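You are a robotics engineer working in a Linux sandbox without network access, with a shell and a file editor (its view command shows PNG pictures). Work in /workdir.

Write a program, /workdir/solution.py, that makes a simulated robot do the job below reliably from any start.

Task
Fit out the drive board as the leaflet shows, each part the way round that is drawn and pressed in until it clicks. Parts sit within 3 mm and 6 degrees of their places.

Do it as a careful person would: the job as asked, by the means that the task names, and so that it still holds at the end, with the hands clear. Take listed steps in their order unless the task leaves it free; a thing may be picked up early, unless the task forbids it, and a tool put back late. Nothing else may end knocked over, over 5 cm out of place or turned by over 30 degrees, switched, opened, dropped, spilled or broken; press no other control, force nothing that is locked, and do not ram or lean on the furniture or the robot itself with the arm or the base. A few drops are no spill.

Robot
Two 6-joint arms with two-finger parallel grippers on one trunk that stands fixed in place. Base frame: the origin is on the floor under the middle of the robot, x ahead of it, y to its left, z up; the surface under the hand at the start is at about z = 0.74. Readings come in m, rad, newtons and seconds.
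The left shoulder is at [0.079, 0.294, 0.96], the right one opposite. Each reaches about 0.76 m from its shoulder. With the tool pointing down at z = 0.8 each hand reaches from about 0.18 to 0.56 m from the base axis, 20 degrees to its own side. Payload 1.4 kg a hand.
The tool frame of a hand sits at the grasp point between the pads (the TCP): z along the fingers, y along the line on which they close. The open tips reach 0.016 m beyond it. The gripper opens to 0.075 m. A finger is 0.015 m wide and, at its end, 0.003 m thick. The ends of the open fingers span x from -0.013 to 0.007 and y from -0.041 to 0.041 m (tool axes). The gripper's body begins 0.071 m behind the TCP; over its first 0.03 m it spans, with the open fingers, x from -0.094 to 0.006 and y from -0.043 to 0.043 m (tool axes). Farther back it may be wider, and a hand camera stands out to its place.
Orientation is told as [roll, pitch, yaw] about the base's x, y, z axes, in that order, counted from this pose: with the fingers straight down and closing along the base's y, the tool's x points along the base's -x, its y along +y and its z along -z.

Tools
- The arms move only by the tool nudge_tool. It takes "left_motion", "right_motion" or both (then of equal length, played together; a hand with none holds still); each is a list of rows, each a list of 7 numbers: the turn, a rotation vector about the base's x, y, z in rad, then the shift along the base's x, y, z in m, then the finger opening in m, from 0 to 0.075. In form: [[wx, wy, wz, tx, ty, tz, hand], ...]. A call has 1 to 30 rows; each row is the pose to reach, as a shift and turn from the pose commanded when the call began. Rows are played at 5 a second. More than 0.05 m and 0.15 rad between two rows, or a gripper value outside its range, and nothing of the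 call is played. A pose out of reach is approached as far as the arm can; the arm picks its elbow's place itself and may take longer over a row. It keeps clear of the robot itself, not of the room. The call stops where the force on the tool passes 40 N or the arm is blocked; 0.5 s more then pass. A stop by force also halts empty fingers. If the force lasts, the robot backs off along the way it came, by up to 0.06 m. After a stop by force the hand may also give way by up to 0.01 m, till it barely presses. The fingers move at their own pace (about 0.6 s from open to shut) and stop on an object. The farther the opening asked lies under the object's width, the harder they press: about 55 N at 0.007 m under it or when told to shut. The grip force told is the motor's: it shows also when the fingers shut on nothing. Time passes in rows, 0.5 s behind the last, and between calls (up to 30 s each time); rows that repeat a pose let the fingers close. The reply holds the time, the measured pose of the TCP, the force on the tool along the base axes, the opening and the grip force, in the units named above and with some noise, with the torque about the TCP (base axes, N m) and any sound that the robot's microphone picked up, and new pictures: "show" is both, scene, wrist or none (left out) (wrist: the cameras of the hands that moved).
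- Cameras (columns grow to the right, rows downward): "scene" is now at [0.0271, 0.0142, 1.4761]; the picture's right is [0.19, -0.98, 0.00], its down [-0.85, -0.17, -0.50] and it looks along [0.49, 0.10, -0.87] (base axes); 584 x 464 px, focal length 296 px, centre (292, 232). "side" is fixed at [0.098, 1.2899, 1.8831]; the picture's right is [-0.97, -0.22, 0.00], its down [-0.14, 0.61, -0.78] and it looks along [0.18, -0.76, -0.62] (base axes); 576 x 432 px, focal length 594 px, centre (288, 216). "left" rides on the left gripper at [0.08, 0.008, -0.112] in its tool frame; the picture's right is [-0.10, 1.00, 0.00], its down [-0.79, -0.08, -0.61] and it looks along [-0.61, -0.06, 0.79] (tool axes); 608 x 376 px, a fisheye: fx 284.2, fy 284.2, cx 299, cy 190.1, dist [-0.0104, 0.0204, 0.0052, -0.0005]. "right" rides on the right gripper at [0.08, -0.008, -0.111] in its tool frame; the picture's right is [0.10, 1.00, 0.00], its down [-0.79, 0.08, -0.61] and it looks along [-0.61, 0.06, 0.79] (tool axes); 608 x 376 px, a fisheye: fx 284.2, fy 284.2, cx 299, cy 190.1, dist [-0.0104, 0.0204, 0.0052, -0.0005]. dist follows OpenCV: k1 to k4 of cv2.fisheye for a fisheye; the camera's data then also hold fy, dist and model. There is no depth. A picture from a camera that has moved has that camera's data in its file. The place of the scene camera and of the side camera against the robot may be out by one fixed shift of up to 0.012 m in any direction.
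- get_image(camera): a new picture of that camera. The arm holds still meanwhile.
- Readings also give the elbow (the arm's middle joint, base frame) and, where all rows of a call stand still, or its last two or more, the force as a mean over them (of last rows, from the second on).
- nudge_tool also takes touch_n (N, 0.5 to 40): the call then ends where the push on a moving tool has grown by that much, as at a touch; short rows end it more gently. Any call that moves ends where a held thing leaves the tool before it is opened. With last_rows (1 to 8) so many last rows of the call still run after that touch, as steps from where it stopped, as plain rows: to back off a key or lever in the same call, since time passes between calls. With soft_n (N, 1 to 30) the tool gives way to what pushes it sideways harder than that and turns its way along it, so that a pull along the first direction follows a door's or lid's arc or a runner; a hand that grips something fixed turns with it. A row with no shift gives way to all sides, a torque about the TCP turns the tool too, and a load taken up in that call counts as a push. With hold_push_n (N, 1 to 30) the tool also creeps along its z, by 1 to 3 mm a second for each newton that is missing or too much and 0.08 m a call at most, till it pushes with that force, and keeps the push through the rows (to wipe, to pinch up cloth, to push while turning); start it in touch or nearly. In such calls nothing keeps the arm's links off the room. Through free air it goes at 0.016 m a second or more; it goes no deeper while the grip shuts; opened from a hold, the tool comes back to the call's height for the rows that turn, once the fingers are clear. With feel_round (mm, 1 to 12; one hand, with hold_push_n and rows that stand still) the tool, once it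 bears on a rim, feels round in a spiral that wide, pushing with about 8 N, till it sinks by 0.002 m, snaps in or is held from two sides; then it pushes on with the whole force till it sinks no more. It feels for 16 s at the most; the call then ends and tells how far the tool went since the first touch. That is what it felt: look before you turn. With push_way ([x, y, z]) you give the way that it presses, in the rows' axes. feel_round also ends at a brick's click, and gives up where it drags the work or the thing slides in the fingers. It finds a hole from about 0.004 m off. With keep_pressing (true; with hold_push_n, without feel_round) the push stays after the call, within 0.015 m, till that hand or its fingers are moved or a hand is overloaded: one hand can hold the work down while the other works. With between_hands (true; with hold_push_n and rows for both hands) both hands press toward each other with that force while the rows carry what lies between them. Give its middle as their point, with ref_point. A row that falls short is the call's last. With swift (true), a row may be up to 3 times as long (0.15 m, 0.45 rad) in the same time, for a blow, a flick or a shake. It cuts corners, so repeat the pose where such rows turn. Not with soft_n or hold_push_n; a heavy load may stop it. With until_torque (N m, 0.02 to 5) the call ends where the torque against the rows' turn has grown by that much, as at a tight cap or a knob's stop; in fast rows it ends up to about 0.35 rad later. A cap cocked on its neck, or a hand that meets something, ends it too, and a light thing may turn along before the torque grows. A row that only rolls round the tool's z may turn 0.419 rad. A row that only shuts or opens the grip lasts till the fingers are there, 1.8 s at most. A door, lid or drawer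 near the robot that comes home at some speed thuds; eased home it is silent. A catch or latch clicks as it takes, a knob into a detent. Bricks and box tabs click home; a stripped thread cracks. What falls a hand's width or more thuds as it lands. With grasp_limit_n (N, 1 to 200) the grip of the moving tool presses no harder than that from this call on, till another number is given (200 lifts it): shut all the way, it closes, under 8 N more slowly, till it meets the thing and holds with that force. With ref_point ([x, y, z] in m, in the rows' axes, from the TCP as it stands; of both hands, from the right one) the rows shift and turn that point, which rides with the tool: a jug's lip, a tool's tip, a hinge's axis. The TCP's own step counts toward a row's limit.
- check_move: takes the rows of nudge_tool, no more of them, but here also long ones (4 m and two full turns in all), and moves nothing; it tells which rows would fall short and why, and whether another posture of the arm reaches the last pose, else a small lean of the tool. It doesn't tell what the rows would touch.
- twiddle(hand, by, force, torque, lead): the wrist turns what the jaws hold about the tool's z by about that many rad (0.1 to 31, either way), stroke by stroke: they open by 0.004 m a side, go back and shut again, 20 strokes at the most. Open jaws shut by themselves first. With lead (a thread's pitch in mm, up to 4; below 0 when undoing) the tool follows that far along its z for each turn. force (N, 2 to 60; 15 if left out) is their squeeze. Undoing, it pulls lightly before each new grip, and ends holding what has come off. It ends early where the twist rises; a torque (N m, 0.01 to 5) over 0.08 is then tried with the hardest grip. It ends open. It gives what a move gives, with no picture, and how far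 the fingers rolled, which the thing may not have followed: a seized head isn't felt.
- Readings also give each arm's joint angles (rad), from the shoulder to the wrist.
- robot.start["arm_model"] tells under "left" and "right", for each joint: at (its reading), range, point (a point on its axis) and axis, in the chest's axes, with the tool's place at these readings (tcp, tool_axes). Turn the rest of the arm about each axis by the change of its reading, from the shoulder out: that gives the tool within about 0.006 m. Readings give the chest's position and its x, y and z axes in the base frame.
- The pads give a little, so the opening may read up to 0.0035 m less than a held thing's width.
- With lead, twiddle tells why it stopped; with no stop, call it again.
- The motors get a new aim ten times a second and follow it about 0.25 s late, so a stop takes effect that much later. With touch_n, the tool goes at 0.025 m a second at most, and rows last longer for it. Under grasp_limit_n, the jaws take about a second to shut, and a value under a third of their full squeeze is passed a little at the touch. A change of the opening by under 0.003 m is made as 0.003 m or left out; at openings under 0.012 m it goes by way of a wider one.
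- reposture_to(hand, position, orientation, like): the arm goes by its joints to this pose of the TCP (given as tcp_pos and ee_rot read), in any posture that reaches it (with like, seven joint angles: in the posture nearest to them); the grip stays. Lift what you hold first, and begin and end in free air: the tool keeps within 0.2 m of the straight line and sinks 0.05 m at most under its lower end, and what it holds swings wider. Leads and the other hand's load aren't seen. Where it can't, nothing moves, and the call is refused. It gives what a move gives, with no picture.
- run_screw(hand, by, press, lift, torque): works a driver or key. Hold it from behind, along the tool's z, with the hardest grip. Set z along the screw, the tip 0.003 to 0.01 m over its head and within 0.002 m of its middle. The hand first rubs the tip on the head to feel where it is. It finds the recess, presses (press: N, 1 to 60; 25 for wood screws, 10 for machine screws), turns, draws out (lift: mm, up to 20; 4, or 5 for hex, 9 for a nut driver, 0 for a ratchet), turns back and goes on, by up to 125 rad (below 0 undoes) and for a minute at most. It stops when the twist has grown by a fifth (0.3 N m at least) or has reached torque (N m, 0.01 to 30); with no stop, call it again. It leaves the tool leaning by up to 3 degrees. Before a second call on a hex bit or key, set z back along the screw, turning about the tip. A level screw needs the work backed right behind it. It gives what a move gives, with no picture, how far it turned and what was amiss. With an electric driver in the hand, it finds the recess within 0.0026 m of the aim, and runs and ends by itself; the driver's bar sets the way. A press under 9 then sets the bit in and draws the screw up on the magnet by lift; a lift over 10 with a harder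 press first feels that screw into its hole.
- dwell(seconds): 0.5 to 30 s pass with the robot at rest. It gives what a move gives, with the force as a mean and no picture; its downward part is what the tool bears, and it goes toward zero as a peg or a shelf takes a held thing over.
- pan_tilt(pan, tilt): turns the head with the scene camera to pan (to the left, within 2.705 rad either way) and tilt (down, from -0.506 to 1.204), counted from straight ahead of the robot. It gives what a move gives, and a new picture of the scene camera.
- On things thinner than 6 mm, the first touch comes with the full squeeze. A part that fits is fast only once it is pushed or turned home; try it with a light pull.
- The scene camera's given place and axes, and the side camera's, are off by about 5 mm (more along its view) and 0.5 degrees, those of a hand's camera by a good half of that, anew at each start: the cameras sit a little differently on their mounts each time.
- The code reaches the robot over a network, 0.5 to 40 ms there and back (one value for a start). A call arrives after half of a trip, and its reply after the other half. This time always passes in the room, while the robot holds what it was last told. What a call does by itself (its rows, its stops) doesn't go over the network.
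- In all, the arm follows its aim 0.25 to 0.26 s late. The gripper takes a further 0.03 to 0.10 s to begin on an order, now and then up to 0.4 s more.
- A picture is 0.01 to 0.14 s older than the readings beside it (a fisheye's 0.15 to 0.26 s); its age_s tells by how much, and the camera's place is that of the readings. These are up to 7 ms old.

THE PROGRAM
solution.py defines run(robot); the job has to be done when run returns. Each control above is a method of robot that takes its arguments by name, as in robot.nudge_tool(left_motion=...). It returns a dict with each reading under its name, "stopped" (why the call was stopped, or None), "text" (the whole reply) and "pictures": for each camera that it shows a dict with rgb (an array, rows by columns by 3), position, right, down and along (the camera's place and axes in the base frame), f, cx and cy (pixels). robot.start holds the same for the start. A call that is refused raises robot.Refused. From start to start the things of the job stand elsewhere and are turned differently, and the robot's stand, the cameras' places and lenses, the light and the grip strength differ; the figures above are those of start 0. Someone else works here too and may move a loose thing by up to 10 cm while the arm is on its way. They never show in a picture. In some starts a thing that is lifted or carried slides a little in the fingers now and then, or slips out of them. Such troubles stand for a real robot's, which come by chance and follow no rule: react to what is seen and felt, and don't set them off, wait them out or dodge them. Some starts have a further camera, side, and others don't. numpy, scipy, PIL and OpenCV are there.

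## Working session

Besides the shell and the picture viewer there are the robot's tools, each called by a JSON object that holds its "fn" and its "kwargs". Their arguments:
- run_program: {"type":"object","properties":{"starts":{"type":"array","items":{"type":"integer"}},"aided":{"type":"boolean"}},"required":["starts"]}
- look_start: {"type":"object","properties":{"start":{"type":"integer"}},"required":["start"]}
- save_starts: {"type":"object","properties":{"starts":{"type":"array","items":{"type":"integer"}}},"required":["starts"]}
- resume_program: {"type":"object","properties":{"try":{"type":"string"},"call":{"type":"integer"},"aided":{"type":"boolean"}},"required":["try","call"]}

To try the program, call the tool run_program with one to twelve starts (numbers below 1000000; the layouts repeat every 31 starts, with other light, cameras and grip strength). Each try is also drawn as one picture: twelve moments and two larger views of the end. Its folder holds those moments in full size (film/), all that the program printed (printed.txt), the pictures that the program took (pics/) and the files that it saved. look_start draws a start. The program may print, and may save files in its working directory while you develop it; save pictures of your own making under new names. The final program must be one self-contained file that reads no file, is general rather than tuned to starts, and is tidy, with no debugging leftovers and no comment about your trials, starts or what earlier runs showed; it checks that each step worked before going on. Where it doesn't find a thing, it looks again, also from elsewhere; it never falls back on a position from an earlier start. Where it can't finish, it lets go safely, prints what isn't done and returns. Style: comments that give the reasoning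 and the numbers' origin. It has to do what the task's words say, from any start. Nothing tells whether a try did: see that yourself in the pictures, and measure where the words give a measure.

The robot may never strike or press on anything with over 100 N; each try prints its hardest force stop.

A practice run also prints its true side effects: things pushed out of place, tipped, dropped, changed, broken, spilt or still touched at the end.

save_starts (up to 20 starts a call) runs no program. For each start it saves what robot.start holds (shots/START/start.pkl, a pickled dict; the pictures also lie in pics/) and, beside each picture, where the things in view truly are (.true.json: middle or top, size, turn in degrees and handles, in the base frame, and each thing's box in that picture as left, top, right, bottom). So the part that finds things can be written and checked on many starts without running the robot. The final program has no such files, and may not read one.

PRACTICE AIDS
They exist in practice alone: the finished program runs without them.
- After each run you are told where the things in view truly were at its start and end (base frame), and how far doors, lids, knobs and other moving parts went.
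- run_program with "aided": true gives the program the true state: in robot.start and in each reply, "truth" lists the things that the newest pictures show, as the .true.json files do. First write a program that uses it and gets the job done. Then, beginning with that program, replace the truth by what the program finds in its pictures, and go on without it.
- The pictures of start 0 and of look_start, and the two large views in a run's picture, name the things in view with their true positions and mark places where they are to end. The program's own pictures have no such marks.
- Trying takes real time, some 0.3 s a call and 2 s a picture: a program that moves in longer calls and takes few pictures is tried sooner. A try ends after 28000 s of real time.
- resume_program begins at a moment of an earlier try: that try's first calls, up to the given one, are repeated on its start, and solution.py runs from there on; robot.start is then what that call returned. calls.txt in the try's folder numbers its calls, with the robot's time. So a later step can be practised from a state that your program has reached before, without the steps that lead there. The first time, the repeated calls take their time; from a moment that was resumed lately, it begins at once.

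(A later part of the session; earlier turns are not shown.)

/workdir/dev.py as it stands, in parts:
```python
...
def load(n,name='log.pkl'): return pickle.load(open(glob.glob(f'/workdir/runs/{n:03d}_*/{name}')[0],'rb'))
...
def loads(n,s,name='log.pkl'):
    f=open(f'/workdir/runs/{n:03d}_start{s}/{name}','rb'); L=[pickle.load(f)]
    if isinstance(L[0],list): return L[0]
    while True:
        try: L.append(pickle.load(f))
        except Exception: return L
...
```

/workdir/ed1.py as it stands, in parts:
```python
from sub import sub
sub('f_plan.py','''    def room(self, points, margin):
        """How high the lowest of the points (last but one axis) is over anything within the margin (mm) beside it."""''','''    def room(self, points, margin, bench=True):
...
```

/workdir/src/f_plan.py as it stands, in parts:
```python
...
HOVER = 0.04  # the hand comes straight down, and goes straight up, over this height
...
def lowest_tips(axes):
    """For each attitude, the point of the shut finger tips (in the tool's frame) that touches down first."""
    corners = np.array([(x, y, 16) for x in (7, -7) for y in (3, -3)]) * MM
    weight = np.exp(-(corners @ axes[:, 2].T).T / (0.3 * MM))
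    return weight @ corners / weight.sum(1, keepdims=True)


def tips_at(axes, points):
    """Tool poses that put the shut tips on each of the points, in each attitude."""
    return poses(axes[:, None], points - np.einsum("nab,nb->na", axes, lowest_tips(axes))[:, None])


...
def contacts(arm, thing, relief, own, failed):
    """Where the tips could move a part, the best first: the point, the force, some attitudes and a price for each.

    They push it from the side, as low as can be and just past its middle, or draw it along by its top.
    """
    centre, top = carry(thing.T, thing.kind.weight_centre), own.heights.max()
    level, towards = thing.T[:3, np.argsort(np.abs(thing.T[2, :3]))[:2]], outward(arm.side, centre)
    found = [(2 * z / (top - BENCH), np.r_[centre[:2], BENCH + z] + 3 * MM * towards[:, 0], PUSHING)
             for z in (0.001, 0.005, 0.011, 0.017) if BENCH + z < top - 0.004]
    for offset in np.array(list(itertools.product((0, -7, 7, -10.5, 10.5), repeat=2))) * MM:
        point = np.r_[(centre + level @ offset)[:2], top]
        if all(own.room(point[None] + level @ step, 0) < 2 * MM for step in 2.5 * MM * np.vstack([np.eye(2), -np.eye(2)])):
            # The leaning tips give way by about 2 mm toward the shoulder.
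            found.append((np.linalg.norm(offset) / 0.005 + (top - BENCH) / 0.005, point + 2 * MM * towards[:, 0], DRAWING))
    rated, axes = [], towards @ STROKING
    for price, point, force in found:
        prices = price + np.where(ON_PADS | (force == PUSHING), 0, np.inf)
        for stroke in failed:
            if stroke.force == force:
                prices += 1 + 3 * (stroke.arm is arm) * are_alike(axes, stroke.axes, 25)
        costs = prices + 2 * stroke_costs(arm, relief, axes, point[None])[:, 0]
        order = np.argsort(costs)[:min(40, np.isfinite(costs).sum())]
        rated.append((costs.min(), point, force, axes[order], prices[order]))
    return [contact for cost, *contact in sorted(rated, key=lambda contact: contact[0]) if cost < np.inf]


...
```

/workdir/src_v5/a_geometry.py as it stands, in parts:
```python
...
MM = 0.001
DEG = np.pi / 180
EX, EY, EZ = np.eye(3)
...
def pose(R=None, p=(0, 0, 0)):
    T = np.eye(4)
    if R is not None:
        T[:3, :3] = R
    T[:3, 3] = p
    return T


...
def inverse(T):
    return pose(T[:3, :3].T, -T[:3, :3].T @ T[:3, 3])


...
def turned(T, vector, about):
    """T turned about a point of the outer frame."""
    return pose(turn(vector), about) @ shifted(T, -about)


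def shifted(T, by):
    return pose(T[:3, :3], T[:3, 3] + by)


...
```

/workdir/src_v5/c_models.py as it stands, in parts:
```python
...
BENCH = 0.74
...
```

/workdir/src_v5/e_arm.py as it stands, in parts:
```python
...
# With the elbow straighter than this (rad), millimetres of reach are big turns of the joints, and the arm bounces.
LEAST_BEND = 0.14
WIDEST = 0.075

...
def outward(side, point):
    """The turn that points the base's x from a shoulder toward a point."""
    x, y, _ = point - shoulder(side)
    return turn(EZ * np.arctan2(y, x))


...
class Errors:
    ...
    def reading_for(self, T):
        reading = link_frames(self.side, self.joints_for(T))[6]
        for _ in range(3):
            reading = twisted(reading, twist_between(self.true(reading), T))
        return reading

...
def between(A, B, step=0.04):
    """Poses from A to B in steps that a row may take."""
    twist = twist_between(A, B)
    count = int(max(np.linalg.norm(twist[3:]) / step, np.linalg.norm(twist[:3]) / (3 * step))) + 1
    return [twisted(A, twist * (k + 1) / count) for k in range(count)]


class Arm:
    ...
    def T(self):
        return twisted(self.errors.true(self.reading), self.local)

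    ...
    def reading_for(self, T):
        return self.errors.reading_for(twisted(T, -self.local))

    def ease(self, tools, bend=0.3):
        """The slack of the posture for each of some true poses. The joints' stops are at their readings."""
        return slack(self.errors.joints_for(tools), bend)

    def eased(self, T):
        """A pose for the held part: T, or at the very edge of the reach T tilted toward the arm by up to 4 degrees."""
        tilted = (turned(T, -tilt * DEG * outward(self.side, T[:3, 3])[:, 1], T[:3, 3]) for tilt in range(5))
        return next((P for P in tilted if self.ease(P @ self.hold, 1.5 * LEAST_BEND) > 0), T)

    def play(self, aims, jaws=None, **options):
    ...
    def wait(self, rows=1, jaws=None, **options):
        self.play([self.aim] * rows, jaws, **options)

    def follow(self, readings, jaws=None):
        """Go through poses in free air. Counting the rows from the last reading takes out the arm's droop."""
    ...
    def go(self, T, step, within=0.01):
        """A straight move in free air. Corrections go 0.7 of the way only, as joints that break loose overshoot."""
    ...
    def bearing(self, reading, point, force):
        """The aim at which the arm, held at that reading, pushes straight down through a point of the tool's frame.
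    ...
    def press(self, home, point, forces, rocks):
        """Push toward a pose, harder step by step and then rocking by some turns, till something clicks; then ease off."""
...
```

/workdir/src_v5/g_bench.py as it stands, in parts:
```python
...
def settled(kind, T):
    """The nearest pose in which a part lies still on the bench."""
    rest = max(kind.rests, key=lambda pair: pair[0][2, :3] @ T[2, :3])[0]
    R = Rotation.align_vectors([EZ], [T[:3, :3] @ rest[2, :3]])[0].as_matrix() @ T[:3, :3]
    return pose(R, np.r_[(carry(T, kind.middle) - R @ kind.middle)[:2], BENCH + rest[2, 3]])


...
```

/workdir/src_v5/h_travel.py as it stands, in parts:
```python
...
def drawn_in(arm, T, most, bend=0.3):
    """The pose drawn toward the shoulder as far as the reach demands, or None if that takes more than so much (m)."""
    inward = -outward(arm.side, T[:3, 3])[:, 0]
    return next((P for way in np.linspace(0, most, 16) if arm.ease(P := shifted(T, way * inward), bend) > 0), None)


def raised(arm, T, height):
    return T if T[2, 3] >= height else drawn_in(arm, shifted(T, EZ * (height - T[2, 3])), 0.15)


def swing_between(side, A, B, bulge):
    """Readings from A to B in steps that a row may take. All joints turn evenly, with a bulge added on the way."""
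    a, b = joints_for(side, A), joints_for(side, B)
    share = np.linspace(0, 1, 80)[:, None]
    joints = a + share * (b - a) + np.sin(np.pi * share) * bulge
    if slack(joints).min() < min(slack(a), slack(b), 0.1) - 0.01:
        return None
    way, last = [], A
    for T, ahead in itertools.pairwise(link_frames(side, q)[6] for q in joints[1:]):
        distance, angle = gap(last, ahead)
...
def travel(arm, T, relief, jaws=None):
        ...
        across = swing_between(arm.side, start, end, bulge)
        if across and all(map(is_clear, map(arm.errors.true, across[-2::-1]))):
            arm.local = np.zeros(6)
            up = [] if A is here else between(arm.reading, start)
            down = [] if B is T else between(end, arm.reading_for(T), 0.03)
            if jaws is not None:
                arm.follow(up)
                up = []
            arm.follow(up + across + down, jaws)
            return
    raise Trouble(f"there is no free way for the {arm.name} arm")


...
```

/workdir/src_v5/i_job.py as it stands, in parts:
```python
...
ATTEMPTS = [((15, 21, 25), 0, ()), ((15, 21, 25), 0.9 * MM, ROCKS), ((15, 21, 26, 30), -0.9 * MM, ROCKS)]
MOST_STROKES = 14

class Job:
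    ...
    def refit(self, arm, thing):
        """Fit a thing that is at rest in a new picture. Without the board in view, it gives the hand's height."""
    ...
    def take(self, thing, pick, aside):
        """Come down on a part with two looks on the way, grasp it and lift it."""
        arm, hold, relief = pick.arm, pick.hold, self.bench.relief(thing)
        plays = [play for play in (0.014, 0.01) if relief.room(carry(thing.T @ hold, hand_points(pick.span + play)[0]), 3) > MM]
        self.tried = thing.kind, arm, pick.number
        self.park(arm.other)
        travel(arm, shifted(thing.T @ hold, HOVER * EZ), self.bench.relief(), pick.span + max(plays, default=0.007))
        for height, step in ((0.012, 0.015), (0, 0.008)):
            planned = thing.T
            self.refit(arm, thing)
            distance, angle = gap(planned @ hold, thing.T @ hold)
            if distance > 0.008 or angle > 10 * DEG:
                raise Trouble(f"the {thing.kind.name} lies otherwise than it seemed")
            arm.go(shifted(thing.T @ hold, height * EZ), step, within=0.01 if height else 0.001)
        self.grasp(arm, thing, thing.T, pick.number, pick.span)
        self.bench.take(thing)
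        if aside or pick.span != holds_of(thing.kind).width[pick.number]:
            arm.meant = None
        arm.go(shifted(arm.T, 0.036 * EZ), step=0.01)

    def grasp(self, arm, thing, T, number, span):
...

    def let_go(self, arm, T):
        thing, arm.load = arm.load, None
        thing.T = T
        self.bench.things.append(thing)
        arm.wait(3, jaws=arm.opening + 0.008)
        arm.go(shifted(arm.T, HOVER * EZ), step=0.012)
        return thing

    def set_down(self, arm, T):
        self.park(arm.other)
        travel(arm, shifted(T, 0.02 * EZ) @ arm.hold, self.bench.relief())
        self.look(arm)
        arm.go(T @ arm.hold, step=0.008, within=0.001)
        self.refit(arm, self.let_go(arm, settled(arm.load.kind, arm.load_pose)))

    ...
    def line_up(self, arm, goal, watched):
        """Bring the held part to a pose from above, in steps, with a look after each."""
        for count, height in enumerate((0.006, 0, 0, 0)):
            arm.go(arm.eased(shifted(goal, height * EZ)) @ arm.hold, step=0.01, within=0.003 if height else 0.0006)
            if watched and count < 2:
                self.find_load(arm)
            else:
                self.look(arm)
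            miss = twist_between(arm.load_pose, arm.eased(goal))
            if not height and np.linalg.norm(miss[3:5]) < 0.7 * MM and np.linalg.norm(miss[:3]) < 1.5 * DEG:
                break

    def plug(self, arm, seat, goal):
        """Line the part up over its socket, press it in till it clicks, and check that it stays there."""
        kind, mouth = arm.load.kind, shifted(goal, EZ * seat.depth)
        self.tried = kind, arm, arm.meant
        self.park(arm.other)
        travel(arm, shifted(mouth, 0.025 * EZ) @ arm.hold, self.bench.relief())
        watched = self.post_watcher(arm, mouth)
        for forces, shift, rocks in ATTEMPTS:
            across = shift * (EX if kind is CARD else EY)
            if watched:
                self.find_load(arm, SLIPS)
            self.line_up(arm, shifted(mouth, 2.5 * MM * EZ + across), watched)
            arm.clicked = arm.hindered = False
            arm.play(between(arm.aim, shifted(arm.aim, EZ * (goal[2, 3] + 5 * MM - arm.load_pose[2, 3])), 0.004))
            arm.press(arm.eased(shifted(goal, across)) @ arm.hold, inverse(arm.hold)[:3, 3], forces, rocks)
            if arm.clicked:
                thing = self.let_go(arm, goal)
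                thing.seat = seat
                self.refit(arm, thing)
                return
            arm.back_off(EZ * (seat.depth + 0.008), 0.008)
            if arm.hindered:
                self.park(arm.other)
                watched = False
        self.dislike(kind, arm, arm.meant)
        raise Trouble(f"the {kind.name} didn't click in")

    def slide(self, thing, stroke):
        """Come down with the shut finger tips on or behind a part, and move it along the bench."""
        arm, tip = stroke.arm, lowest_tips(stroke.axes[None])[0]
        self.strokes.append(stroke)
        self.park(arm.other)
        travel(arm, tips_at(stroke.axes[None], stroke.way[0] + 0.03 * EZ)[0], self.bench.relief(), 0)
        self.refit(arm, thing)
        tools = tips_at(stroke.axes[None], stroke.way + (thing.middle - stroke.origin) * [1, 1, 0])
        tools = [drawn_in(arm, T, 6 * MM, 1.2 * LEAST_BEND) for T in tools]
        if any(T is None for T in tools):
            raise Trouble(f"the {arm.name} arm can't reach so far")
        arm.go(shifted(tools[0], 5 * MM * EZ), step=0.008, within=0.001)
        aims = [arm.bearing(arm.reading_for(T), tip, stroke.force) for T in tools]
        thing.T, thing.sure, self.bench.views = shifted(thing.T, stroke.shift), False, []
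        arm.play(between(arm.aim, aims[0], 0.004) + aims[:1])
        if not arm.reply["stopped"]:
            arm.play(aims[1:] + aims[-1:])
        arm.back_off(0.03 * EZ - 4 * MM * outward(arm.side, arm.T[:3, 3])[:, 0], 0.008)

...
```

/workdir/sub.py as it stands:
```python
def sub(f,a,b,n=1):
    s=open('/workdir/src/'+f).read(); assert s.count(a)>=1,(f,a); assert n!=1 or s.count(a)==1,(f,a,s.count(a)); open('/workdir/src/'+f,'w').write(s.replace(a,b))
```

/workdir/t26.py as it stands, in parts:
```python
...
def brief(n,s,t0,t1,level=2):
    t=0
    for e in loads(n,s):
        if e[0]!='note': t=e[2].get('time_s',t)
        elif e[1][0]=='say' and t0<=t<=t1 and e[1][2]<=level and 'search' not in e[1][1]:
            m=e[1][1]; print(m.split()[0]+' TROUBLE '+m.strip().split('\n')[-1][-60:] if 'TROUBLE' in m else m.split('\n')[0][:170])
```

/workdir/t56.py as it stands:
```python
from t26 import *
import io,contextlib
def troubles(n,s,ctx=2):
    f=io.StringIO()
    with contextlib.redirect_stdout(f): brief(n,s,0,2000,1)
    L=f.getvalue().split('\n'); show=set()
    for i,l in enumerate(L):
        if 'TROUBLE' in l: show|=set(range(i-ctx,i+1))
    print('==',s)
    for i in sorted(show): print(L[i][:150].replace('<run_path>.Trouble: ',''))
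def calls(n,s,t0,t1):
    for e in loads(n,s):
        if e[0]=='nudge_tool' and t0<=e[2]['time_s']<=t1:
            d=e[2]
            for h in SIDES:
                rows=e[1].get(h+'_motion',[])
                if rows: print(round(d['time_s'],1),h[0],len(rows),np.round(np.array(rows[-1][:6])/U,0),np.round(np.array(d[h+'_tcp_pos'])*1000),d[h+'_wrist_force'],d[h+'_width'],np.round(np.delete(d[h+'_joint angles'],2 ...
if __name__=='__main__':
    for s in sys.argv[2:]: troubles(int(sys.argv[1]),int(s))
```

```bash
cd /workdir && cat > ed2.py <<'E'
from sub import sub
sub('f_plan.py','''found.append((np.linalg.norm(offset) / 0.005 + (top - BENCH) / 0.005, point''','''found.append((3 + np.linalg.norm(offset) / 0.005 + (top - BENCH) / 0.005, point''')
sub('e_arm.py','''    def eased(self, T):
        """A pose for the held part: T, or at the very edge of the reach T tilted toward the arm by up to 4 degrees."""
        tilted = (turned(T, -tilt * DEG * outward(self.side, T[:3, 3])[:, 1], T[:3, 3]) for tilt in range(5))
        return next((P for P in tilted if self.ease(P @ self.hold, 1.5 * LEAST_BEND) > 0), T)
''','''    def eased(self, T, hold):
        """The pose T of what rides on the tool, tilted toward the arm by up to 4 degrees if the reach ends there."""
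        tilted = (turned(T, -tilt * DEG * outward(self.side, T[:3, 3])[:, 1], T[:3, 3]) for tilt in range(5))
        return next((P for P in tilted if self.ease(P @ hold, 1.5 * LEAST_BEND) > 0), T)
''')
sub('i_job.py','arm.go(arm.eased(shifted(goal, height * EZ)) @ arm.hold,','arm.go(arm.eased(shifted(goal, height * EZ), arm.hold) @ arm.hold,')
sub('i_job.py','arm.load_pose, arm.eased(goal))','arm.load_pose, arm.eased(goal, arm.hold))')
sub('i_job.py','arm.press(arm.eased(shifted(goal, across)) @ arm.hold,','arm.press(arm.eased(shifted(goal, across), arm.hold) @ arm.hold,')
sub('h_travel.py','''def raised(arm, T, height):
    return T if T[2, 3] >= height else drawn_in(arm, shifted(T, EZ * (height - T[2, 3])), 0.15)
''','''def raised(arm, T, height):
    """A pose over T to swing from. The wrist's friction shifts the command by millimetres, so reach is left to spare."""
    if T[2, 3] >= height and arm.ease(T, SWINGING_BEND) > 0:
        return T
    return drawn_in(arm, shifted(T, EZ * max(height - T[2, 3], 0)), 0.15, SWINGING_BEND)


def lift(arm, height):
    """Slowly straight up, and a little toward the shoulder if the reach ends there."""
    above = shifted(arm.T, height * EZ)
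    within = drawn_in(arm, above, 0.012, 1.5 * LEAST_BEND)
    arm.follow(between(arm.reading, arm.reading_for(above if within is None else within), 0.011))
''')
sub('h_travel.py','''                up = []
            arm.follow(up + across + down, jaws)
''','''                up = []
            if arm.ease(T, SWINGING_BEND) < 0:
                arm.follow(up + across, jaws)
                up = across = []
            arm.follow(up + across + down, jaws)
''')
sub('e_arm.py','''LEAST_BEND = 0.14
''','''LEAST_BEND, SWINGING_BEND = 0.14, 0.42
''')
sub('i_job.py','''        arm.go(shifted(arm.T, 0.036 * EZ), step=0.01)
''','''        lift(arm, 0.036)
''')
sub('i_job.py','''    def let_go(self, arm, T):
        thing, arm.load = arm.load, None
        thing.T = T
        self.bench.things.append(thing)
        arm.wait(3, jaws=arm.opening + 0.008)
        arm.go(shifted(arm.T, HOVER * EZ), step=0.012)
        return thing
''','''    def let_go(self, arm, T, seat=None):
        """Open, lift the hand and look whether the part has stayed at pose T."""
        thing, arm.load = arm.load, None
        thing.T, thing.seat = T, seat
        self.bench.things.append(thing)
        arm.wait(3, jaws=arm.opening + 0.008)
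        lift(arm, HOVER)
        self.refit(arm, thing)
''')
sub('i_job.py','''        self.refit(arm, self.let_go(arm, settled(arm.load.kind, arm.load_pose)))''','''        self.let_go(arm, settled(arm.load.kind, arm.load_pose))''')
sub('i_job.py','''                thing = self.let_go(arm, goal)
                thing.seat = seat
                self.refit(arm, thing)
                return
''','''                return self.let_go(arm, goal, seat)
''')
sub('i_job.py','''        arm, tip = stroke.arm, lowest_tips(stroke.axes[None])[0]
''','''        arm, tip = stroke.arm, pose(p=lowest_tips(stroke.axes[None])[0])
''')
sub('i_job.py','''        tools = tips_at(stroke.axes[None], stroke.way + (thing.middle - stroke.origin) * [1, 1, 0])
        tools = [drawn_in(arm, T, 6 * MM, 1.2 * LEAST_BEND) for T in tools]
''','''        tips = [pose(stroke.axes, point + (thing.middle - stroke.origin) * [1, 1, 0]) for point in stroke.way]
        tools = [drawn_in(arm, arm.eased(T, inverse(tip)) @ inverse(tip), 8 * MM, 1.3 * LEAST_BEND) for T in tips]
''')
sub('i_job.py','arm.bearing(arm.reading_for(T), tip, stroke.force)','arm.bearing(arm.reading_for(T), tip[:3, 3], stroke.force)')
sub('i_job.py','MOST_STROKES = 14','MOST_STROKES = 24')
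E
python3 ed2.py; grep -n "seat" src/g_bench.py | head -40; python3 t56.py 17 34 18 29 44 | cut -c1-170
```

```text
23:        self.kind, self.T, self.seat = kind, T, None
65:        return [t for t in self.things if t.kind.grips and not t.seat]
70:    def is_filled(self, seat):
71:        return any(t.seat is seat for t in self.things)
80:    def relief(self, *without, seated=()):
83:        return Relief(self.scene(*without) + [(seat.kind.shape, self.board @ seat.T) for seat in seated], self.ground.heights)
194:        return [self.board @ seat.T for seat in SEATS if seat.kind is kind]
279:        if any(t.kind is CARD and not t.seat and t.T[2, 2] > 0.95 for t in doubted):
288:                    thing.seat = next((t.seat for t in before if np.linalg.norm(t.middle - thing.middle) < 3 * MM), None)
== 34
  watcher True eye [  13. -291.   87.] lean 50 az 90 close [-1. -0. -0.] at [ 576. -130.  849.]
  lined [-0.2 -0.2  0.1  1.  -0.2  0.1] looks 6
t332 TROUBLE the left arm can't reach so far
t1090 stage lean 48 az -96 close [ 1.  -0.1  0. ] at [329. 127. 757.]
t1101 take loop jumper left cost 3.4  at [332. 115. 747.]
t1106 TROUBLE path>.Trouble: the loop jumper lies otherwise than it seemed
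== 18
== 29
t111 grasp left lean 28 az -4 close [ 0.1  1.  -0. ] at [576.  17. 761.] w 45.0/34.9
t113 stage lean 28 az -84 close [ 1.   0.1 -0. ] at [245. 129. 760.]
t120 TROUBLE h>.Trouble: the yellow fuse has slipped out of the left hand
  lined [ 0.5  0.5  0.  -0.4 -0.4  0.1] looks 4
t183 take red driver right cost 0.5  at [329. -97. 755.]
t198 TROUBLE the red driver isn't where it was
== 44
t278 stage lean 48 az 90 close [-1.  0.  0.] at [335. 219. 770.]
t291 take red driver left cost 1.1  at [334. 223. 755.]
t304 TROUBLE _path>.Trouble: the red driver lies otherwise than it seemed
  lined [-0.6  0.1  0.2  0.1 -0.1  0. ] looks 4
t529 take blue fuse left cost 12.8  at [718. 131. 745.]
t540 TROUBLE the blue fuse isn't where it was
t540 seek ['blue fuse']
t555 take blue fuse left cost 12.8  at [717. 135. 745.]
t570 TROUBLE the left arm can't reach so far
t878 grasp left lean 48 az -84 close [ 1.   0.1 -0. ] at [ 383. -147.  759.] w 28.0/27.1
t880 pass
t893 TROUBLE the relay has slid in the left hand
t1050 pass
t1080 grasp right lean 73 az 98 close [-0.3 -0.3 -0.9] at [301.  63. 848.] w 14.0/24.9
t1082 TROUBLE .Trouble: the right hand didn't get the loop jumper as meant
t1083 pass
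t1104 TROUBLE run_path>.Trouble: the loop jumper has slid in the left hand
```

```bash
cd /workdir && python3 -c "
from t56 import *
brief(17,29,95,200,2)
print()
calls(17,29,109,121)
print()
brief(17,44,525,600,2)
calls(17,44,555,572)
" 2>&1 | cut -c1-200 | head -90; cat src/g_bench.py | sed -n 15,90p
```

```text
  t97 refit [-0.2 -0.1 -0.5  0.1  0.4 -1.1] 0.92 local [ 0.1 -0.4 -0.3  0.7 -0.  -2.4]
t97 take yellow fuse left cost 11.6 aside at [580.  16. 745.]
  t105 refit [ 0.   0.  -1.2 -0.6 -0.5 -0.2] 0.51 local [-0.   0.  -0.1  0.2  1.1 -0.4]
  t107 refit [-0.   0.1  1.7  0.5  0.5 -0. ] 0.29 local [-0.1 -0.2 -0.   0.7  1.4  0.3]
t111 grasp left lean 28 az -4 close [ 0.1  1.  -0. ] at [576.  17. 761.] w 45.0/34.9
t113 stage lean 28 az -84 close [ 1.   0.1 -0. ] at [245. 129. 760.]
t120 TROUBLE h>.Trouble: the yellow fuse has slipped out of the left hand
t121 seek ['yellow fuse']
  !! t126 left None heard thud
t129 take processor card right cost 0.9  at [ 513. -247.  775.]
  t147 refit [ 0.1  0.   0.5 -0.3  0.4 -0.2] 0.45 local [ 0.2  0.  -0.1 -0.1 -0.2 -0.3]
  t148 refit [ 0.   0.1 -0.2  0.4 -1.8 -0. ] 0.47 local [ 0.2  0.  -0.1 -0.1 -0.2  0.9]
t151 grasp right lean 12 az 66 close [ 0.9 -0.3  0. ] at [ 512. -246.  805.] w 11.8/11.1
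t153 plug CPU right lean 12 az 90 close [ 1. -0. -0.] at [530. -28. 828.]
  watcher True eye [-280.   84.  108.] lean 50 az -15 close [ 0.3  1.  -0. ] at [381.  11. 875.]
  t161 held2 [-0.2 -1.7  0.3  1.6  1.3  0.6] 0.53 w11.0
  t170 held2 [-0.1  1.   0.  -1.   0.1 -0.1] 0.39 w11.0
  t174 held2 [ 0.4  0.2  0.2 -0.   0.1 -0.2] 0.37 w11.0
  lined [ 0.5  0.5  0.  -0.4 -0.4  0.1] looks 4
  press True from [ 0.6  0.3 -0.1  0.6 -0.7  7.4]
  let go at [-0.4  0.3  0.3 -0.1  1.   0.6]
  t183 refit [-0.2 -0.4 -0.2  1.2 -0.3 -0.1] 0.40 local [-0.2 -0.2 -0.1  0.  -1.3  0.1]
t183 take red driver right cost 0.5  at [329. -97. 755.]
t198 TROUBLE <run_path>.Trouble: the red driver isn't where it was
t198 seek ['red driver']

109.2 l 1 [ 0.  0.  0. -1. -1.  1.] [570.  -7. 769.] [-10.4, 7.3, 1.1] 0.0587 [0.57 1.23 0.78 0.64 1.8  0.46]  
109.9 l 1 [ 0. -0. -0. -1.  0. -0.] [569.  -7. 769.] [2.7, -1.6, 0.4] 0.0587 [0.57 1.23 0.78 0.64 1.8  0.46]  
111.3 l 3 [0. 0. 0. 0. 0. 0.] [570.  -6. 769.] [6.2, -3.7, 1.4] 0.0349 [0.57 1.22 0.79 0.64 1.8  0.46]  
112.6 l 4 [ 0.  0.  0. -0.  0. 36.] [568.  -6. 802.] [-8.7, 5.7, 0.2] 0.0349 [0.57 1.18 0.74 0.74 1.8  0.45]  
117.5 l 15 [   3.   -3.  -80. -330.  111.  -14.] [238. 105. 790.] [0.1, 1.4, 2.2] 0.0347 [ 0.74  0.07  2.66 -0.04  1.26 -0.65]  
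118.2 l 1 [0. 0. 0. 0. 0. 0.] [238. 105. 790.] [-0.2, -0.3, 1.5] 0.0347 [ 0.74  0.07  2.66 -0.04  1.26 -0.65]  
119.8 l 4 [ -0.   1.  -0.  -3.   1. -24.] [235. 106. 766.] [-1.3, -2.0, 3.0] 0.0318 [ 0.73  0.18  2.7  -0.18  1.24 -0.66]  
120.8 l 2 [0. 0. 0. 0. 0. 0.] [235. 106. 765.] [-2.1, 0.5, 5.6] 0.0275 [ 0.73  0.19  2.7  -0.18  1.24 -0.66]  

  press True from [-0.6  0.1  0.2 -0.1 -0.2  6. ]
  let go at [-0.3  0.2  0.   0.  -1.1 -0.9]
  t529 refit [-0.   0.1  0.5 -0.5 -0.   0.3] 0.54 local [-0.   0.  -0.1 -0.6  1.4  0.2]
t529 take blue fuse left cost 12.8  at [718. 131. 745.]
  t538 refit [ 0.3  0.6 -0.   1.3 -0.5 -1.4] 0.90 local [ 0.   0.1 -0.  -0.7 -1.2  0.8]
t540 TROUBLE <run_path>.Trouble: the blue fuse isn't where it was
t540 seek ['blue fuse']
t555 take blue fuse left cost 12.8  at [717. 135. 745.]
  t568 refit [ 0.4  0.6 -0.   3.  -4.2 -1.1] 0.90 local [ 0.1  0.  -0.1 -0.7 -1.2  0.4]
  t570 refit [-0.  -0.3 -1.   2.9 -2.8 -0.1] 0.58 local [ 0.1  0.  -0.1 -0.7 -1.2  0.7]
t570 TROUBLE <run_path>.Trouble: the left arm can't reach so far
t570 take blue fuse left cost 14.3  at [723. 128. 744.]
  t575 refit [ 0.3  0.2  1.  -2.4  1.5 -1. ] 0.92 local [-0.1  0.1  0.1  0.1 -0.2  0.1]
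  t577 refit [-0.   0.  -0.1  0.3 -0.4  0. ] 0.61 local [-0.1  0.1  0.1  0.1 -0.2 -0. ]
t579 grasp left lean 48 az -28 close [0.5 0.9 0. ] at [717. 131. 759.] w 48.0/20.9
t581 stage lean 47 az -116 close [ 0.9 -0.5  0. ] at [342.   4. 762.]
  let go at [ 0.1  0.2  0.  -0.   0.   0.1]
  t593 refit [ 0.6 -0.  -1.3  3.2  7.7 -0.9] 0.91 local [ 0.5  0.   0.2 -0.7  0.1 -0.9]
t593 take blue fuse right cost 3.4  at [337.  10. 744.]
567.1 l 10 [-55.  15.  42.  43. -37. -55.] [715. 142. 814.] [-10.9, 1.9, 0.0] 0.0588 [ 0.16  1.31  0.62  0.39  1.15 -0.43]  
567.8 l 1 [0. 0. 0. 0. 0. 0.] [715. 142. 815.] [-1.2, -0.1, -0.2] 0.0588 [ 0.16  1.31  0.61  0.39  1.15 -0.43]  
569.2 l 3 [ -0.   1.   0.   5.  -4. -32.] [719. 139. 780.] [-13.7, 2.6, 1.7] 0.0588 [ 0.16  1.42  0.51  0.38  1.16 -0.41]  
569.9 l 1 [0. 0. 0. 0. 0. 0.] [720. 139. 782.] [-9.4, 2.3, 1.0] 0.0588 [ 0.16  1.42  0.51  0.38  1.15 -0.41]  
PRESENT, CONVINCING, CERTAIN = 0.13, 0.3, 0.62
# Turns that leave a part's outline nearly as it is. Only a driver's stripe and a relay's label and blades tell them apart.
LOOKALIKES = {RED: HALF_TURN, PURPLE: HALF_TURN, RELAY: QUARTER_TURN}
ANY_WAY = Rotation.random(700, random_state=1).as_matrix()  # no way of lying is much over 20 degrees from one of these


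class Thing:
    def __init__(self, kind, T):
        self.kind, self.T, self.seat = kind, T, None
        self.sure = True  # False once a picture has shown that it isn't here any more
        self.facing = 0  # the evidence so far that it is this way round

    @property
    def middle(self):
        return carry(self.T, self.kind.middle)

    def check_way_round(self, views, others):
        """Weigh the colours for this pose against those for its lookalike. Tells if that has turned it round."""
        if self.kind not in LOOKALIKES:
            return False
        shape, other = self.kind.shape, self.T @ LOOKALIKES[self.kind]
        for view in views:
            patch = Patch(view, self.middle, self.kind.radius, MM, others, size=40)
            self.facing += patch.preference(shape, self.T, other)
            self.facing += 0.25 * (patch.best(shape, self.T)[1] - patch.best(shape, other)[1])
        if self.facing >= 0:
            return False
        self.T, self.facing = other, -self.facing
        return True


def settled(kind, T):
    """The nearest pose in which a part lies still on the bench."""
    rest = max(kind.rests, key=lambda pair: pair[0][2, :3] @ T[2, :3])[0]
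    R = Rotation.align_vectors([EZ], [T[:3, :3] @ rest[2, :3]])[0].as_matrix() @ T[:3, :3]
    return pose(R, np.r_[(carry(T, kind.middle) - R @ kind.middle)[:2], BENCH + rest[2, 3]])


def bench_grid(xs, ys):
    return np.stack(np.broadcast_arrays(xs[:, None], ys[None], BENCH), -1)


class Bench:
    """The robot's knowledge of the work place. All poses are in one frame, which is tied to the board once found."""

    def __init__(self):
        self.board, self.things, self.ground = None, [], Relief([(ROBOT, np.eye(4))])
        self.views = []  # the pictures that were taken since a thing was last moved

    def loose(self):
        return [t for t in self.things if t.kind.grips and not t.seat]

    def lacks(self, kind):
        return WANTED[kind] - sum(t.kind is kind for t in self.things)

    def is_filled(self, seat):
        return any(t.seat is seat for t in self.things)

    def take(self, thing):
        self.things.remove(thing)
        self.views = []

    def scene(self, *without):
        return [(BOARD, self.board), (NEXT_TABLE, self.board)] + [(t.kind.shape, t.T) for t in self.things if t not in without]

    def relief(self, *without, seated=()):
        if self.board is None:
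            return self.ground
        return Relief(self.scene(*without) + [(seat.kind.shape, self.board @ seat.T) for seat in seated], self.ground.heights)

    def find_board(self, view):
        """The board's place to about 0.02 m, from the head's camera. Most of the bench ahead is mat."""
        ahead = bench_grid(np.arange(0.3, 0.65, 0.01), np.arange(-0.4, 0.3, 0.01)).reshape(-1, 3)
        view.rgb = view.raw * np.float32(PALETTE[MAT_FACE] / usual_colour(view.sample(view.project(ahead), view.raw)))
        T = pose(p=(0.5, 0, BENCH + BOARD_HEIGHT))
        for reach, turns in ((0.25, [0]), (0.04, range(-9, 10, 3))):
```

```bash
cd /workdir && python3 - <<'E' 2>&1 | cut -c1-220
from t56 import *
for s in (34,18):
    ts=[e[2]['time_s'] for e in loads(17,s) if e[0]=='nudge_tool' and e[2]['stopped']]
    for t in ts:
        print('==',s,t); brief(17,s,t-22,t+1,2); calls(17,s,t-9,t+3)
E
```

```text
== 34 182.2
  t164 held2 [-0.5 -4.7 -1.6  0.3  0.4  2.1] 0.20 w43.2
  t170 held2 [-0.9 -1.9 -1.   0.4 -0.2  2. ] 0.21 w43.2
  lined [ 0.7 -0.7 -0.1  1.9  3.5  5.2] looks 6
  !! t182 right stopped in row 2 (right hand): the force on the tool passed its limit at 44 N (the reading heard None
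  press False from [ 0.5 -0.3 -0.1 -0.1  2.2 10.6]
t183 no click processor card
173.5 r 1 [-0.  0.  0. -1. -1. -2.] [616. -33. 829.] [4.2, 4.0, 12.8] 0.0432 [0.47 1.17 0.69 0.68 1.76 0.4 ]  
174.2 r 1 [0. 0. 0. 0. 0. 0.] [616. -33. 829.] [2.7, 5.0, 12.4] 0.0432 [0.47 1.17 0.69 0.68 1.76 0.4 ]  
175.1 r 1 [-1.  1.  0. -1. -3. -5.] [617. -33. 828.] [-0.8, 3.4, 15.1] 0.0432 [0.47 1.2  0.64 0.72 1.76 0.4 ]  
175.8 r 1 [-0.  0. -0. -2. -2. -3.] [617. -33. 827.] [0.0, 3.6, 17.9] 0.0432 [0.47 1.2  0.64 0.72 1.76 0.4 ]  
176.6 r 1 [-0.  0. -0. -2. -2. -3.] [618. -34. 827.] [-7.2, 0.5, 17.6] 0.0432 [0.47 1.2  0.63 0.72 1.76 0.4 ]  
177.3 r 1 [-0.  0. -0. -2. -2. -2.] [617. -33. 826.] [-7.1, -0.2, 19.6] 0.0432 [0.47 1.2  0.64 0.72 1.76 0.4 ]  
178.0 r 1 [0. 0. 0. 0. 0. 0.] [617. -34. 826.] [-1.2, 2.5, 19.8] 0.0432 [0.47 1.19 0.65 0.71 1.76 0.4 ]  
179.3 r 3 [  0.   0.   0.   0.   0. -11.] [615. -34. 821.] [-4.7, 2.3, 27.4] 0.0432 [0.47 1.2  0.66 0.7  1.77 0.4 ]  
181.4 r 8 [ -4.  10.   1. -38. -16. -25.] [611. -36. 812.] [-0.4, 3.8, 36.1] 0.0432 [0.47 1.22 0.64 0.73 1.76 0.4 ]  
182.2 r 5 [ -1.   4.   0. -16.  -7. -19.] [620. -30. 830.] [-7.5, -2.6, 13.5] 0.0432 [0.47 1.21 0.61 0.72 1.76 0.41] stopped in row 2 (right hand): the force on the tool passed its limit at 44 N (the readings are from af
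182.9 r 1 [-2.  1.  0. -5. -6.  3.] [618. -32. 829.] [4.7, 5.7, 11.9] 0.0428 [0.47 1.19 0.64 0.71 1.76 0.41]  
183.8 r 2 [ 1. -1. -0.  3.  5. 12.] [618. -32. 833.] [-4.2, -2.6, 0.7] 0.0428 [0.47 1.2  0.61 0.74 1.76 0.41]  
184.6 r 1 [0. 0. 0. 0. 0. 0.] [618. -32. 833.] [-1.3, -1.0, 0.4] 0.0428 [0.47 1.2  0.61 0.74 1.76 0.4 ]  
== 18 535.8
  t516 held2 [ 0.2 -4.  -0.3  0.6 -0.2  1.3] 0.50 w18.8
  t522 held2 [ 0.5 -5.7  0.4  1.   0.2  1.5] 0.36 w18.8
  lined [-0.2 -0.8 -0.   1.7 -0.  -1. ] looks 6
  !! t536 right stopped in row 2 (right hand): the force on the tool passed its limit at 48 N (the reading heard None
  press False from [-0.2 -0.8 -0.   1.1  0.2  6. ]
t536 no click purple driver
527.5 r 1 [-0.  0.  0. -2. -1. -2.] [ 471. -137.  806.] [-4.4, -0.9, 12.3] 0.0187 [0.42 0.6  1.79 0.32 1.78 0.35]  
528.2 r 1 [-0.  0.  0. -1. -1. -1.] [ 471. -137.  805.] [-1.2, -0.7, 12.5] 0.0187 [0.43 0.6  1.8  0.32 1.8  0.35]  
528.9 r 1 [ 0.  0.  0. -1. -1. -1.] [ 471. -138.  804.] [-4.8, -0.5, 9.5] 0.0187 [0.43 0.6  1.79 0.32 1.79 0.35]  
529.6 r 1 [ 0.  0.  0. -1.  0. -0.] [ 471. -138.  804.] [3.5, 3.4, 6.2] 0.0187 [0.43 0.59 1.81 0.3  1.79 0.35]  
530.3 r 1 [0. 0. 0. 0. 0. 0.] [ 471. -138.  804.] [2.1, 1.1, 7.2] 0.0187 [0.43 0.59 1.81 0.3  1.79 0.35]  
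531.3 r 1 [ 0.  0.  0.  0.  0. -2.] [ 471. -138.  803.] [2.3, 1.4, 8.5] 0.0187 [0.43 0.6  1.81 0.3  1.79 0.35]  
533.4 r 8 [ -1.   6.   0. -26.  -7. -16.] [ 466. -139.  797.] [-0.9, -0.2, 22.0] 0.0187 [0.42 0.6  1.82 0.3  1.78 0.35]  
534.9 r 5 [ -0.   2.   0. -10.  -3. -10.] [ 464. -141.  791.] [-5.3, -0.1, 31.7] 0.0187 [0.42 0.62 1.81 0.31 1.78 0.35]  
535.8 r 4 [-0.  2.  0. -7. -2. -9.] [ 471. -138.  800.] [-6.0, -1.8, 17.5] 0.0187 [0.42 0.6  1.81 0.3  1.78 0.35] stopped in row 2 (right hand): the force on the tool passed its limit at 48 N (the readings are from after
536.5 r 1 [-0.  1.  0. -1.  0.  3.] [ 471. -138.  801.] [-3.6, -0.5, 9.7] 0.0187 [0.42 0.6  1.81 0.3  1.78 0.35]  
537.4 r 2 [ 0. -0. -0.  1. -0. 11.] [ 471. -138.  804.] [11.4, 5.7, -9.6] 0.0187 [0.42 0.59 1.8  0.31 1.78 0.35]  
538.1 r 1 [0. 0. 0. 0. 0. 0.] [ 471. -138.  804.] [7.1, 3.4, -7.4] 0.0187 [0.42 0.59 1.81 0.3  1.78 0.35]  
```

```bash
cd /workdir && python3 - <<'E' 2>&1 | cut -c1-200
from t56 import *
brief(17,34,128,215,2); calls(17,34,158,174)
print()
brief(17,18,495,570,2); calls(17,18,514,528)
E
```

```text
  t140 refit [-0.  -0.4  0.2  4.5 -2.3  0. ] 0.83 local [ 0.   0.   0.   0.   0.  -1.2]
  t142 refit [-0.   0.2 -0.2 -0.7 -0.1 -0. ] 0.60 local [ 0.   0.   0.   0.   0.  -0.6]
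t145 grasp right lean 37 az -31 close [ 0.5  0.9 -0. ] at [ 660. -195.  786.] w 44.0/42.8
t146 plug CPU right lean 36 az 0 close [-0.  1.  0.] at [607. -32. 808.]
  watcher True eye [ 26. 291.  93.] lean 60 az -75 close [ 0.8 -0.2  0.6] at [620. 127. 859.]
  t157 held2 [-0.   1.6 -0.3 -0.3  0.1 -0.1] 0.38 w42.8
  t164 held2 [-0.5 -4.7 -1.6  0.3  0.4  2.1] 0.20 w43.2
  t170 held2 [-0.9 -1.9 -1.   0.4 -0.2  2. ] 0.21 w43.2
  lined [ 0.7 -0.7 -0.1  1.9  3.5  5.2] looks 6
  !! t182 right stopped in row 2 (right hand): the force on the tool passed its limit at 44 N (the reading heard None
  press False from [ 0.5 -0.3 -0.1 -0.1  2.2 10.6]
t183 no click processor card
  t185 held2 [ 1.4 10.7  3.2 -4.2  0.1 -7.4] 0.51 w42.8
  t196 held2 [-0.1 -0.8 -0.3  0.2 -0.1  0. ] 0.39 w42.8
  t200 held2 [ 0.2  0.1  0.5  0.3 -0.  -0.1] 0.40 w42.8
  lined [ 0.1  0.2  0.5 -0.   0.2 -1.1] looks 4
  press True from [ 0.   0.2  0.6 -0.3  0.9  6.7]
  let go at [ 0.   0.  -0.1 -0.1  0.2 -0.6]
  t210 refit [ 0.1  0.5 -0.5  0.7 -0.3 -0.1] 0.52 local [-0.   0.  -0.1  0.5 -0.9 -0.9]
t210 take red driver right cost 1.4  at [ 423. -188.  755.]
162.9 r 2 [  0.  -2.   1.   2.   2. -14.] [609. -32. 838.] [9.2, 5.5, -1.6] 0.0428 [0.51 1.03 0.97 0.47 1.87 0.42]  
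163.6 r 1 [0. 0. 0. 0. 0. 0.] [609. -32. 838.] [4.0, 2.3, -0.4] 0.0432 [0.51 1.03 0.97 0.47 1.87 0.42]  
164.5 l 1 [0. 0. 0. 0. 0. 0.] [621. 123. 860.] [-0.5, 0.0, 0.4] 0.0751 [ 0.12  0.91  1.26  0.39  0.62 -1.6 ]  
166.1 r 3 [ 0.  4.  2.  3. -0. -8.] [614. -30. 833.] [-10.4, -5.5, -0.8] 0.0432 [0.49 1.12 0.78 0.61 1.82 0.41]  
166.8 r 1 [-0.  1.  0. -1. -1. -2.] [614. -30. 832.] [-9.0, -4.7, 0.5] 0.0432 [0.49 1.13 0.78 0.62 1.81 0.41]  
167.6 r 1 [-0.  0. -0. -2. -1. -2.] [614. -31. 832.] [7.0, 3.7, 3.8] 0.0432 [0.49 1.12 0.78 0.62 1.81 0.41]  
168.3 r 1 [-0.  0. -0. -2. -1. -2.] [614. -30. 832.] [-8.1, -4.2, 3.0] 0.0432 [0.49 1.13 0.77 0.63 1.81 0.41]  
169.0 r 1 [0. 0. 0. 0. 0. 0.] [614. -30. 832.] [-7.0, -4.3, 1.5] 0.0432 [0.49 1.13 0.77 0.63 1.81 0.41]  
169.9 l 1 [0. 0. 0. 0. 0. 0.] [621. 123. 860.] [0.0, -0.2, 0.6] 0.0751 [ 0.12  0.91  1.26  0.39  0.62 -1.6 ]  
171.3 r 2 [ 1.  2.  1.  1. -4. -6.] [616. -32. 830.] [-10.5, -3.7, 5.5] 0.0432 [0.48 1.16 0.72 0.66 1.77 0.4 ]  
172.0 r 1 [-0.  1. -0. -1. -2. -3.] [617. -32. 830.] [-4.1, -0.5, 6.1] 0.0432 [0.47 1.18 0.68 0.69 1.76 0.4 ]  
172.7 r 1 [-0.  0.  0. -2. -2. -3.] [616. -33. 829.] [4.7, 4.4, 12.4] 0.0432 [0.47 1.17 0.69 0.68 1.76 0.4 ]  
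173.5 r 1 [-0.  0.  0. -1. -1. -2.] [616. -33. 829.] [4.2, 4.0, 12.8] 0.0432 [0.47 1.17 0.69 0.68 1.76 0.4 ]  

t496 plug axis 6 right lean 36 az 0 close [0. 1. 0.] at [ 454. -144.  800.]
  watcher True eye [ 15. 318. 154.] lean 40 az -90 close [1. 0. 0.] at [466.  37. 894.]
  t509 held2 [-0.3 -0.4 -0.2  1.1 -0.1  0.9] 0.59 w18.8
  t516 held2 [ 0.2 -4.  -0.3  0.6 -0.2  1.3] 0.50 w18.8
  t522 held2 [ 0.5 -5.7  0.4  1.   0.2  1.5] 0.36 w18.8
  lined [-0.2 -0.8 -0.   1.7 -0.  -1. ] looks 6
  !! t536 right stopped in row 2 (right hand): the force on the tool passed its limit at 48 N (the reading heard None
  press False from [-0.2 -0.8 -0.   1.1  0.2  6. ]
t536 no click purple driver
  t539 held2 [ 0.1  8.9 -0.2 -1.9  0.1 -2.5] 0.41 w18.7
  t549 held2 [ 0.2  1.4  0.2  0.1  0.2 -0.4] 0.50 w18.7
  t552 held2 [-0.3  0.1  0.1 -0.2 -0.1  0.1] 0.44 w18.7
  lined [-0.5 -0.1  0.3 -0.1 -0.2  0.5] looks 4
  press True from [-0.6 -0.2  0.1 -0.1  0.1  6. ]
  let go at [-0.4  0.   0.   0.3 -0.6 -0.2]
  t563 refit [-0.  -0.1  0.9 -0.9  0.1  0.5] 0.53 local [-0.1 -0.1  0.1  0.1 -0.5 -0.3]
t563 take blue fuse left cost 3.6  at [315.  97. 744.]
  t569 refit [ 0.1 -0.1  0.  -0.1 -0.9 -1.2] 0.49 local [ 0.2 -0.1  0.   0.1 -0.  -0.4]
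514.8 r 2 [  0.   1.  -0.  -0.  -1. -18.] [ 467. -138.  814.] [0.1, -0.3, 2.8] 0.0188 [0.45 0.48 2.01 0.06 1.85 0.35]  
515.5 r 1 [0. 0. 0. 0. 0. 0.] [ 467. -138.  814.] [-1.1, 0.5, 1.1] 0.0188 [0.45 0.48 2.01 0.06 1.85 0.35]  
516.5 l 1 [0. 0. 0. 0. 0. 0.] [478.  41. 893.] [-0.9, 0.8, -0.5] 0.0749 [ 0.42  0.7   1.27  0.87  0.94 -1.03]  
518.0 r 3 [-0.  4.  0.  1.  1. -7.] [ 469. -137.  809.] [-4.1, -2.5, 1.0] 0.0188 [0.44 0.53 1.93 0.15 1.83 0.35]  
518.7 r 1 [ 0.  0. -0. -0. -1. -1.] [ 468. -137.  808.] [-6.6, -1.8, 3.7] 0.0188 [0.44 0.53 1.93 0.16 1.82 0.35]  
519.4 r 1 [-0.  0. -0. -0. -0. -1.] [ 468. -136.  808.] [0.9, 1.0, 4.3] 0.0188 [0.44 0.53 1.93 0.15 1.82 0.35]  
520.1 r 1 [-0.  0. -0. -0. -1. -0.] [ 469. -137.  807.] [-2.7, -0.2, 2.7] 0.0188 [0.44 0.53 1.93 0.15 1.82 0.35]  
520.9 r 1 [0. 0. 0. 0. 0. 0.] [ 469. -137.  807.] [-1.9, -0.9, 2.3] 0.0188 [0.44 0.53 1.93 0.15 1.82 0.35]  
521.8 l 1 [0. 0. 0. 0. 0. 0.] [478.  41. 892.] [-1.8, 0.3, 0.6] 0.0749 [ 0.42  0.7   1.27  0.87  0.94 -1.03]  
523.6 r 4 [-1.  6. -0.  1. -1. -2.] [ 472. -138.  807.] [-2.0, -0.2, 6.5] 0.0188 [0.42 0.59 1.79 0.32 1.78 0.35]  
524.3 r 1 [-0.  0. -0. -1. -0. -1.] [ 472. -137.  806.] [-1.9, -1.0, 9.7] 0.0188 [0.42 0.6  1.79 0.33 1.78 0.35]  
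525.0 r 1 [-0.  0.  0. -1. -1. -1.] [ 472. -137.  807.] [-0.1, -0.3, 8.0] 0.0188 [0.42 0.6  1.79 0.33 1.78 0.35]  
525.7 r 1 [-0.  0.  0. -1. -0. -1.] [ 471. -137.  806.] [-0.2, 0.2, 11.3] 0.0188 [0.42 0.6  1.79 0.33 1.78 0.35]  
526.5 r 1 [0. 0. 0. 0. 0. 0.] [ 471. -137.  806.] [-0.3, 0.9, 10.5] 0.0187 [0.42 0.6  1.79 0.33 1.78 0.35]  
527.5 r 1 [-0.  0.  0. -2. -1. -2.] [ 471. -137.  806.] [-4.4, -0.9, 12.3] 0.0187 [0.42 0.6  1.79 0.32 1.78 0.35]  
```

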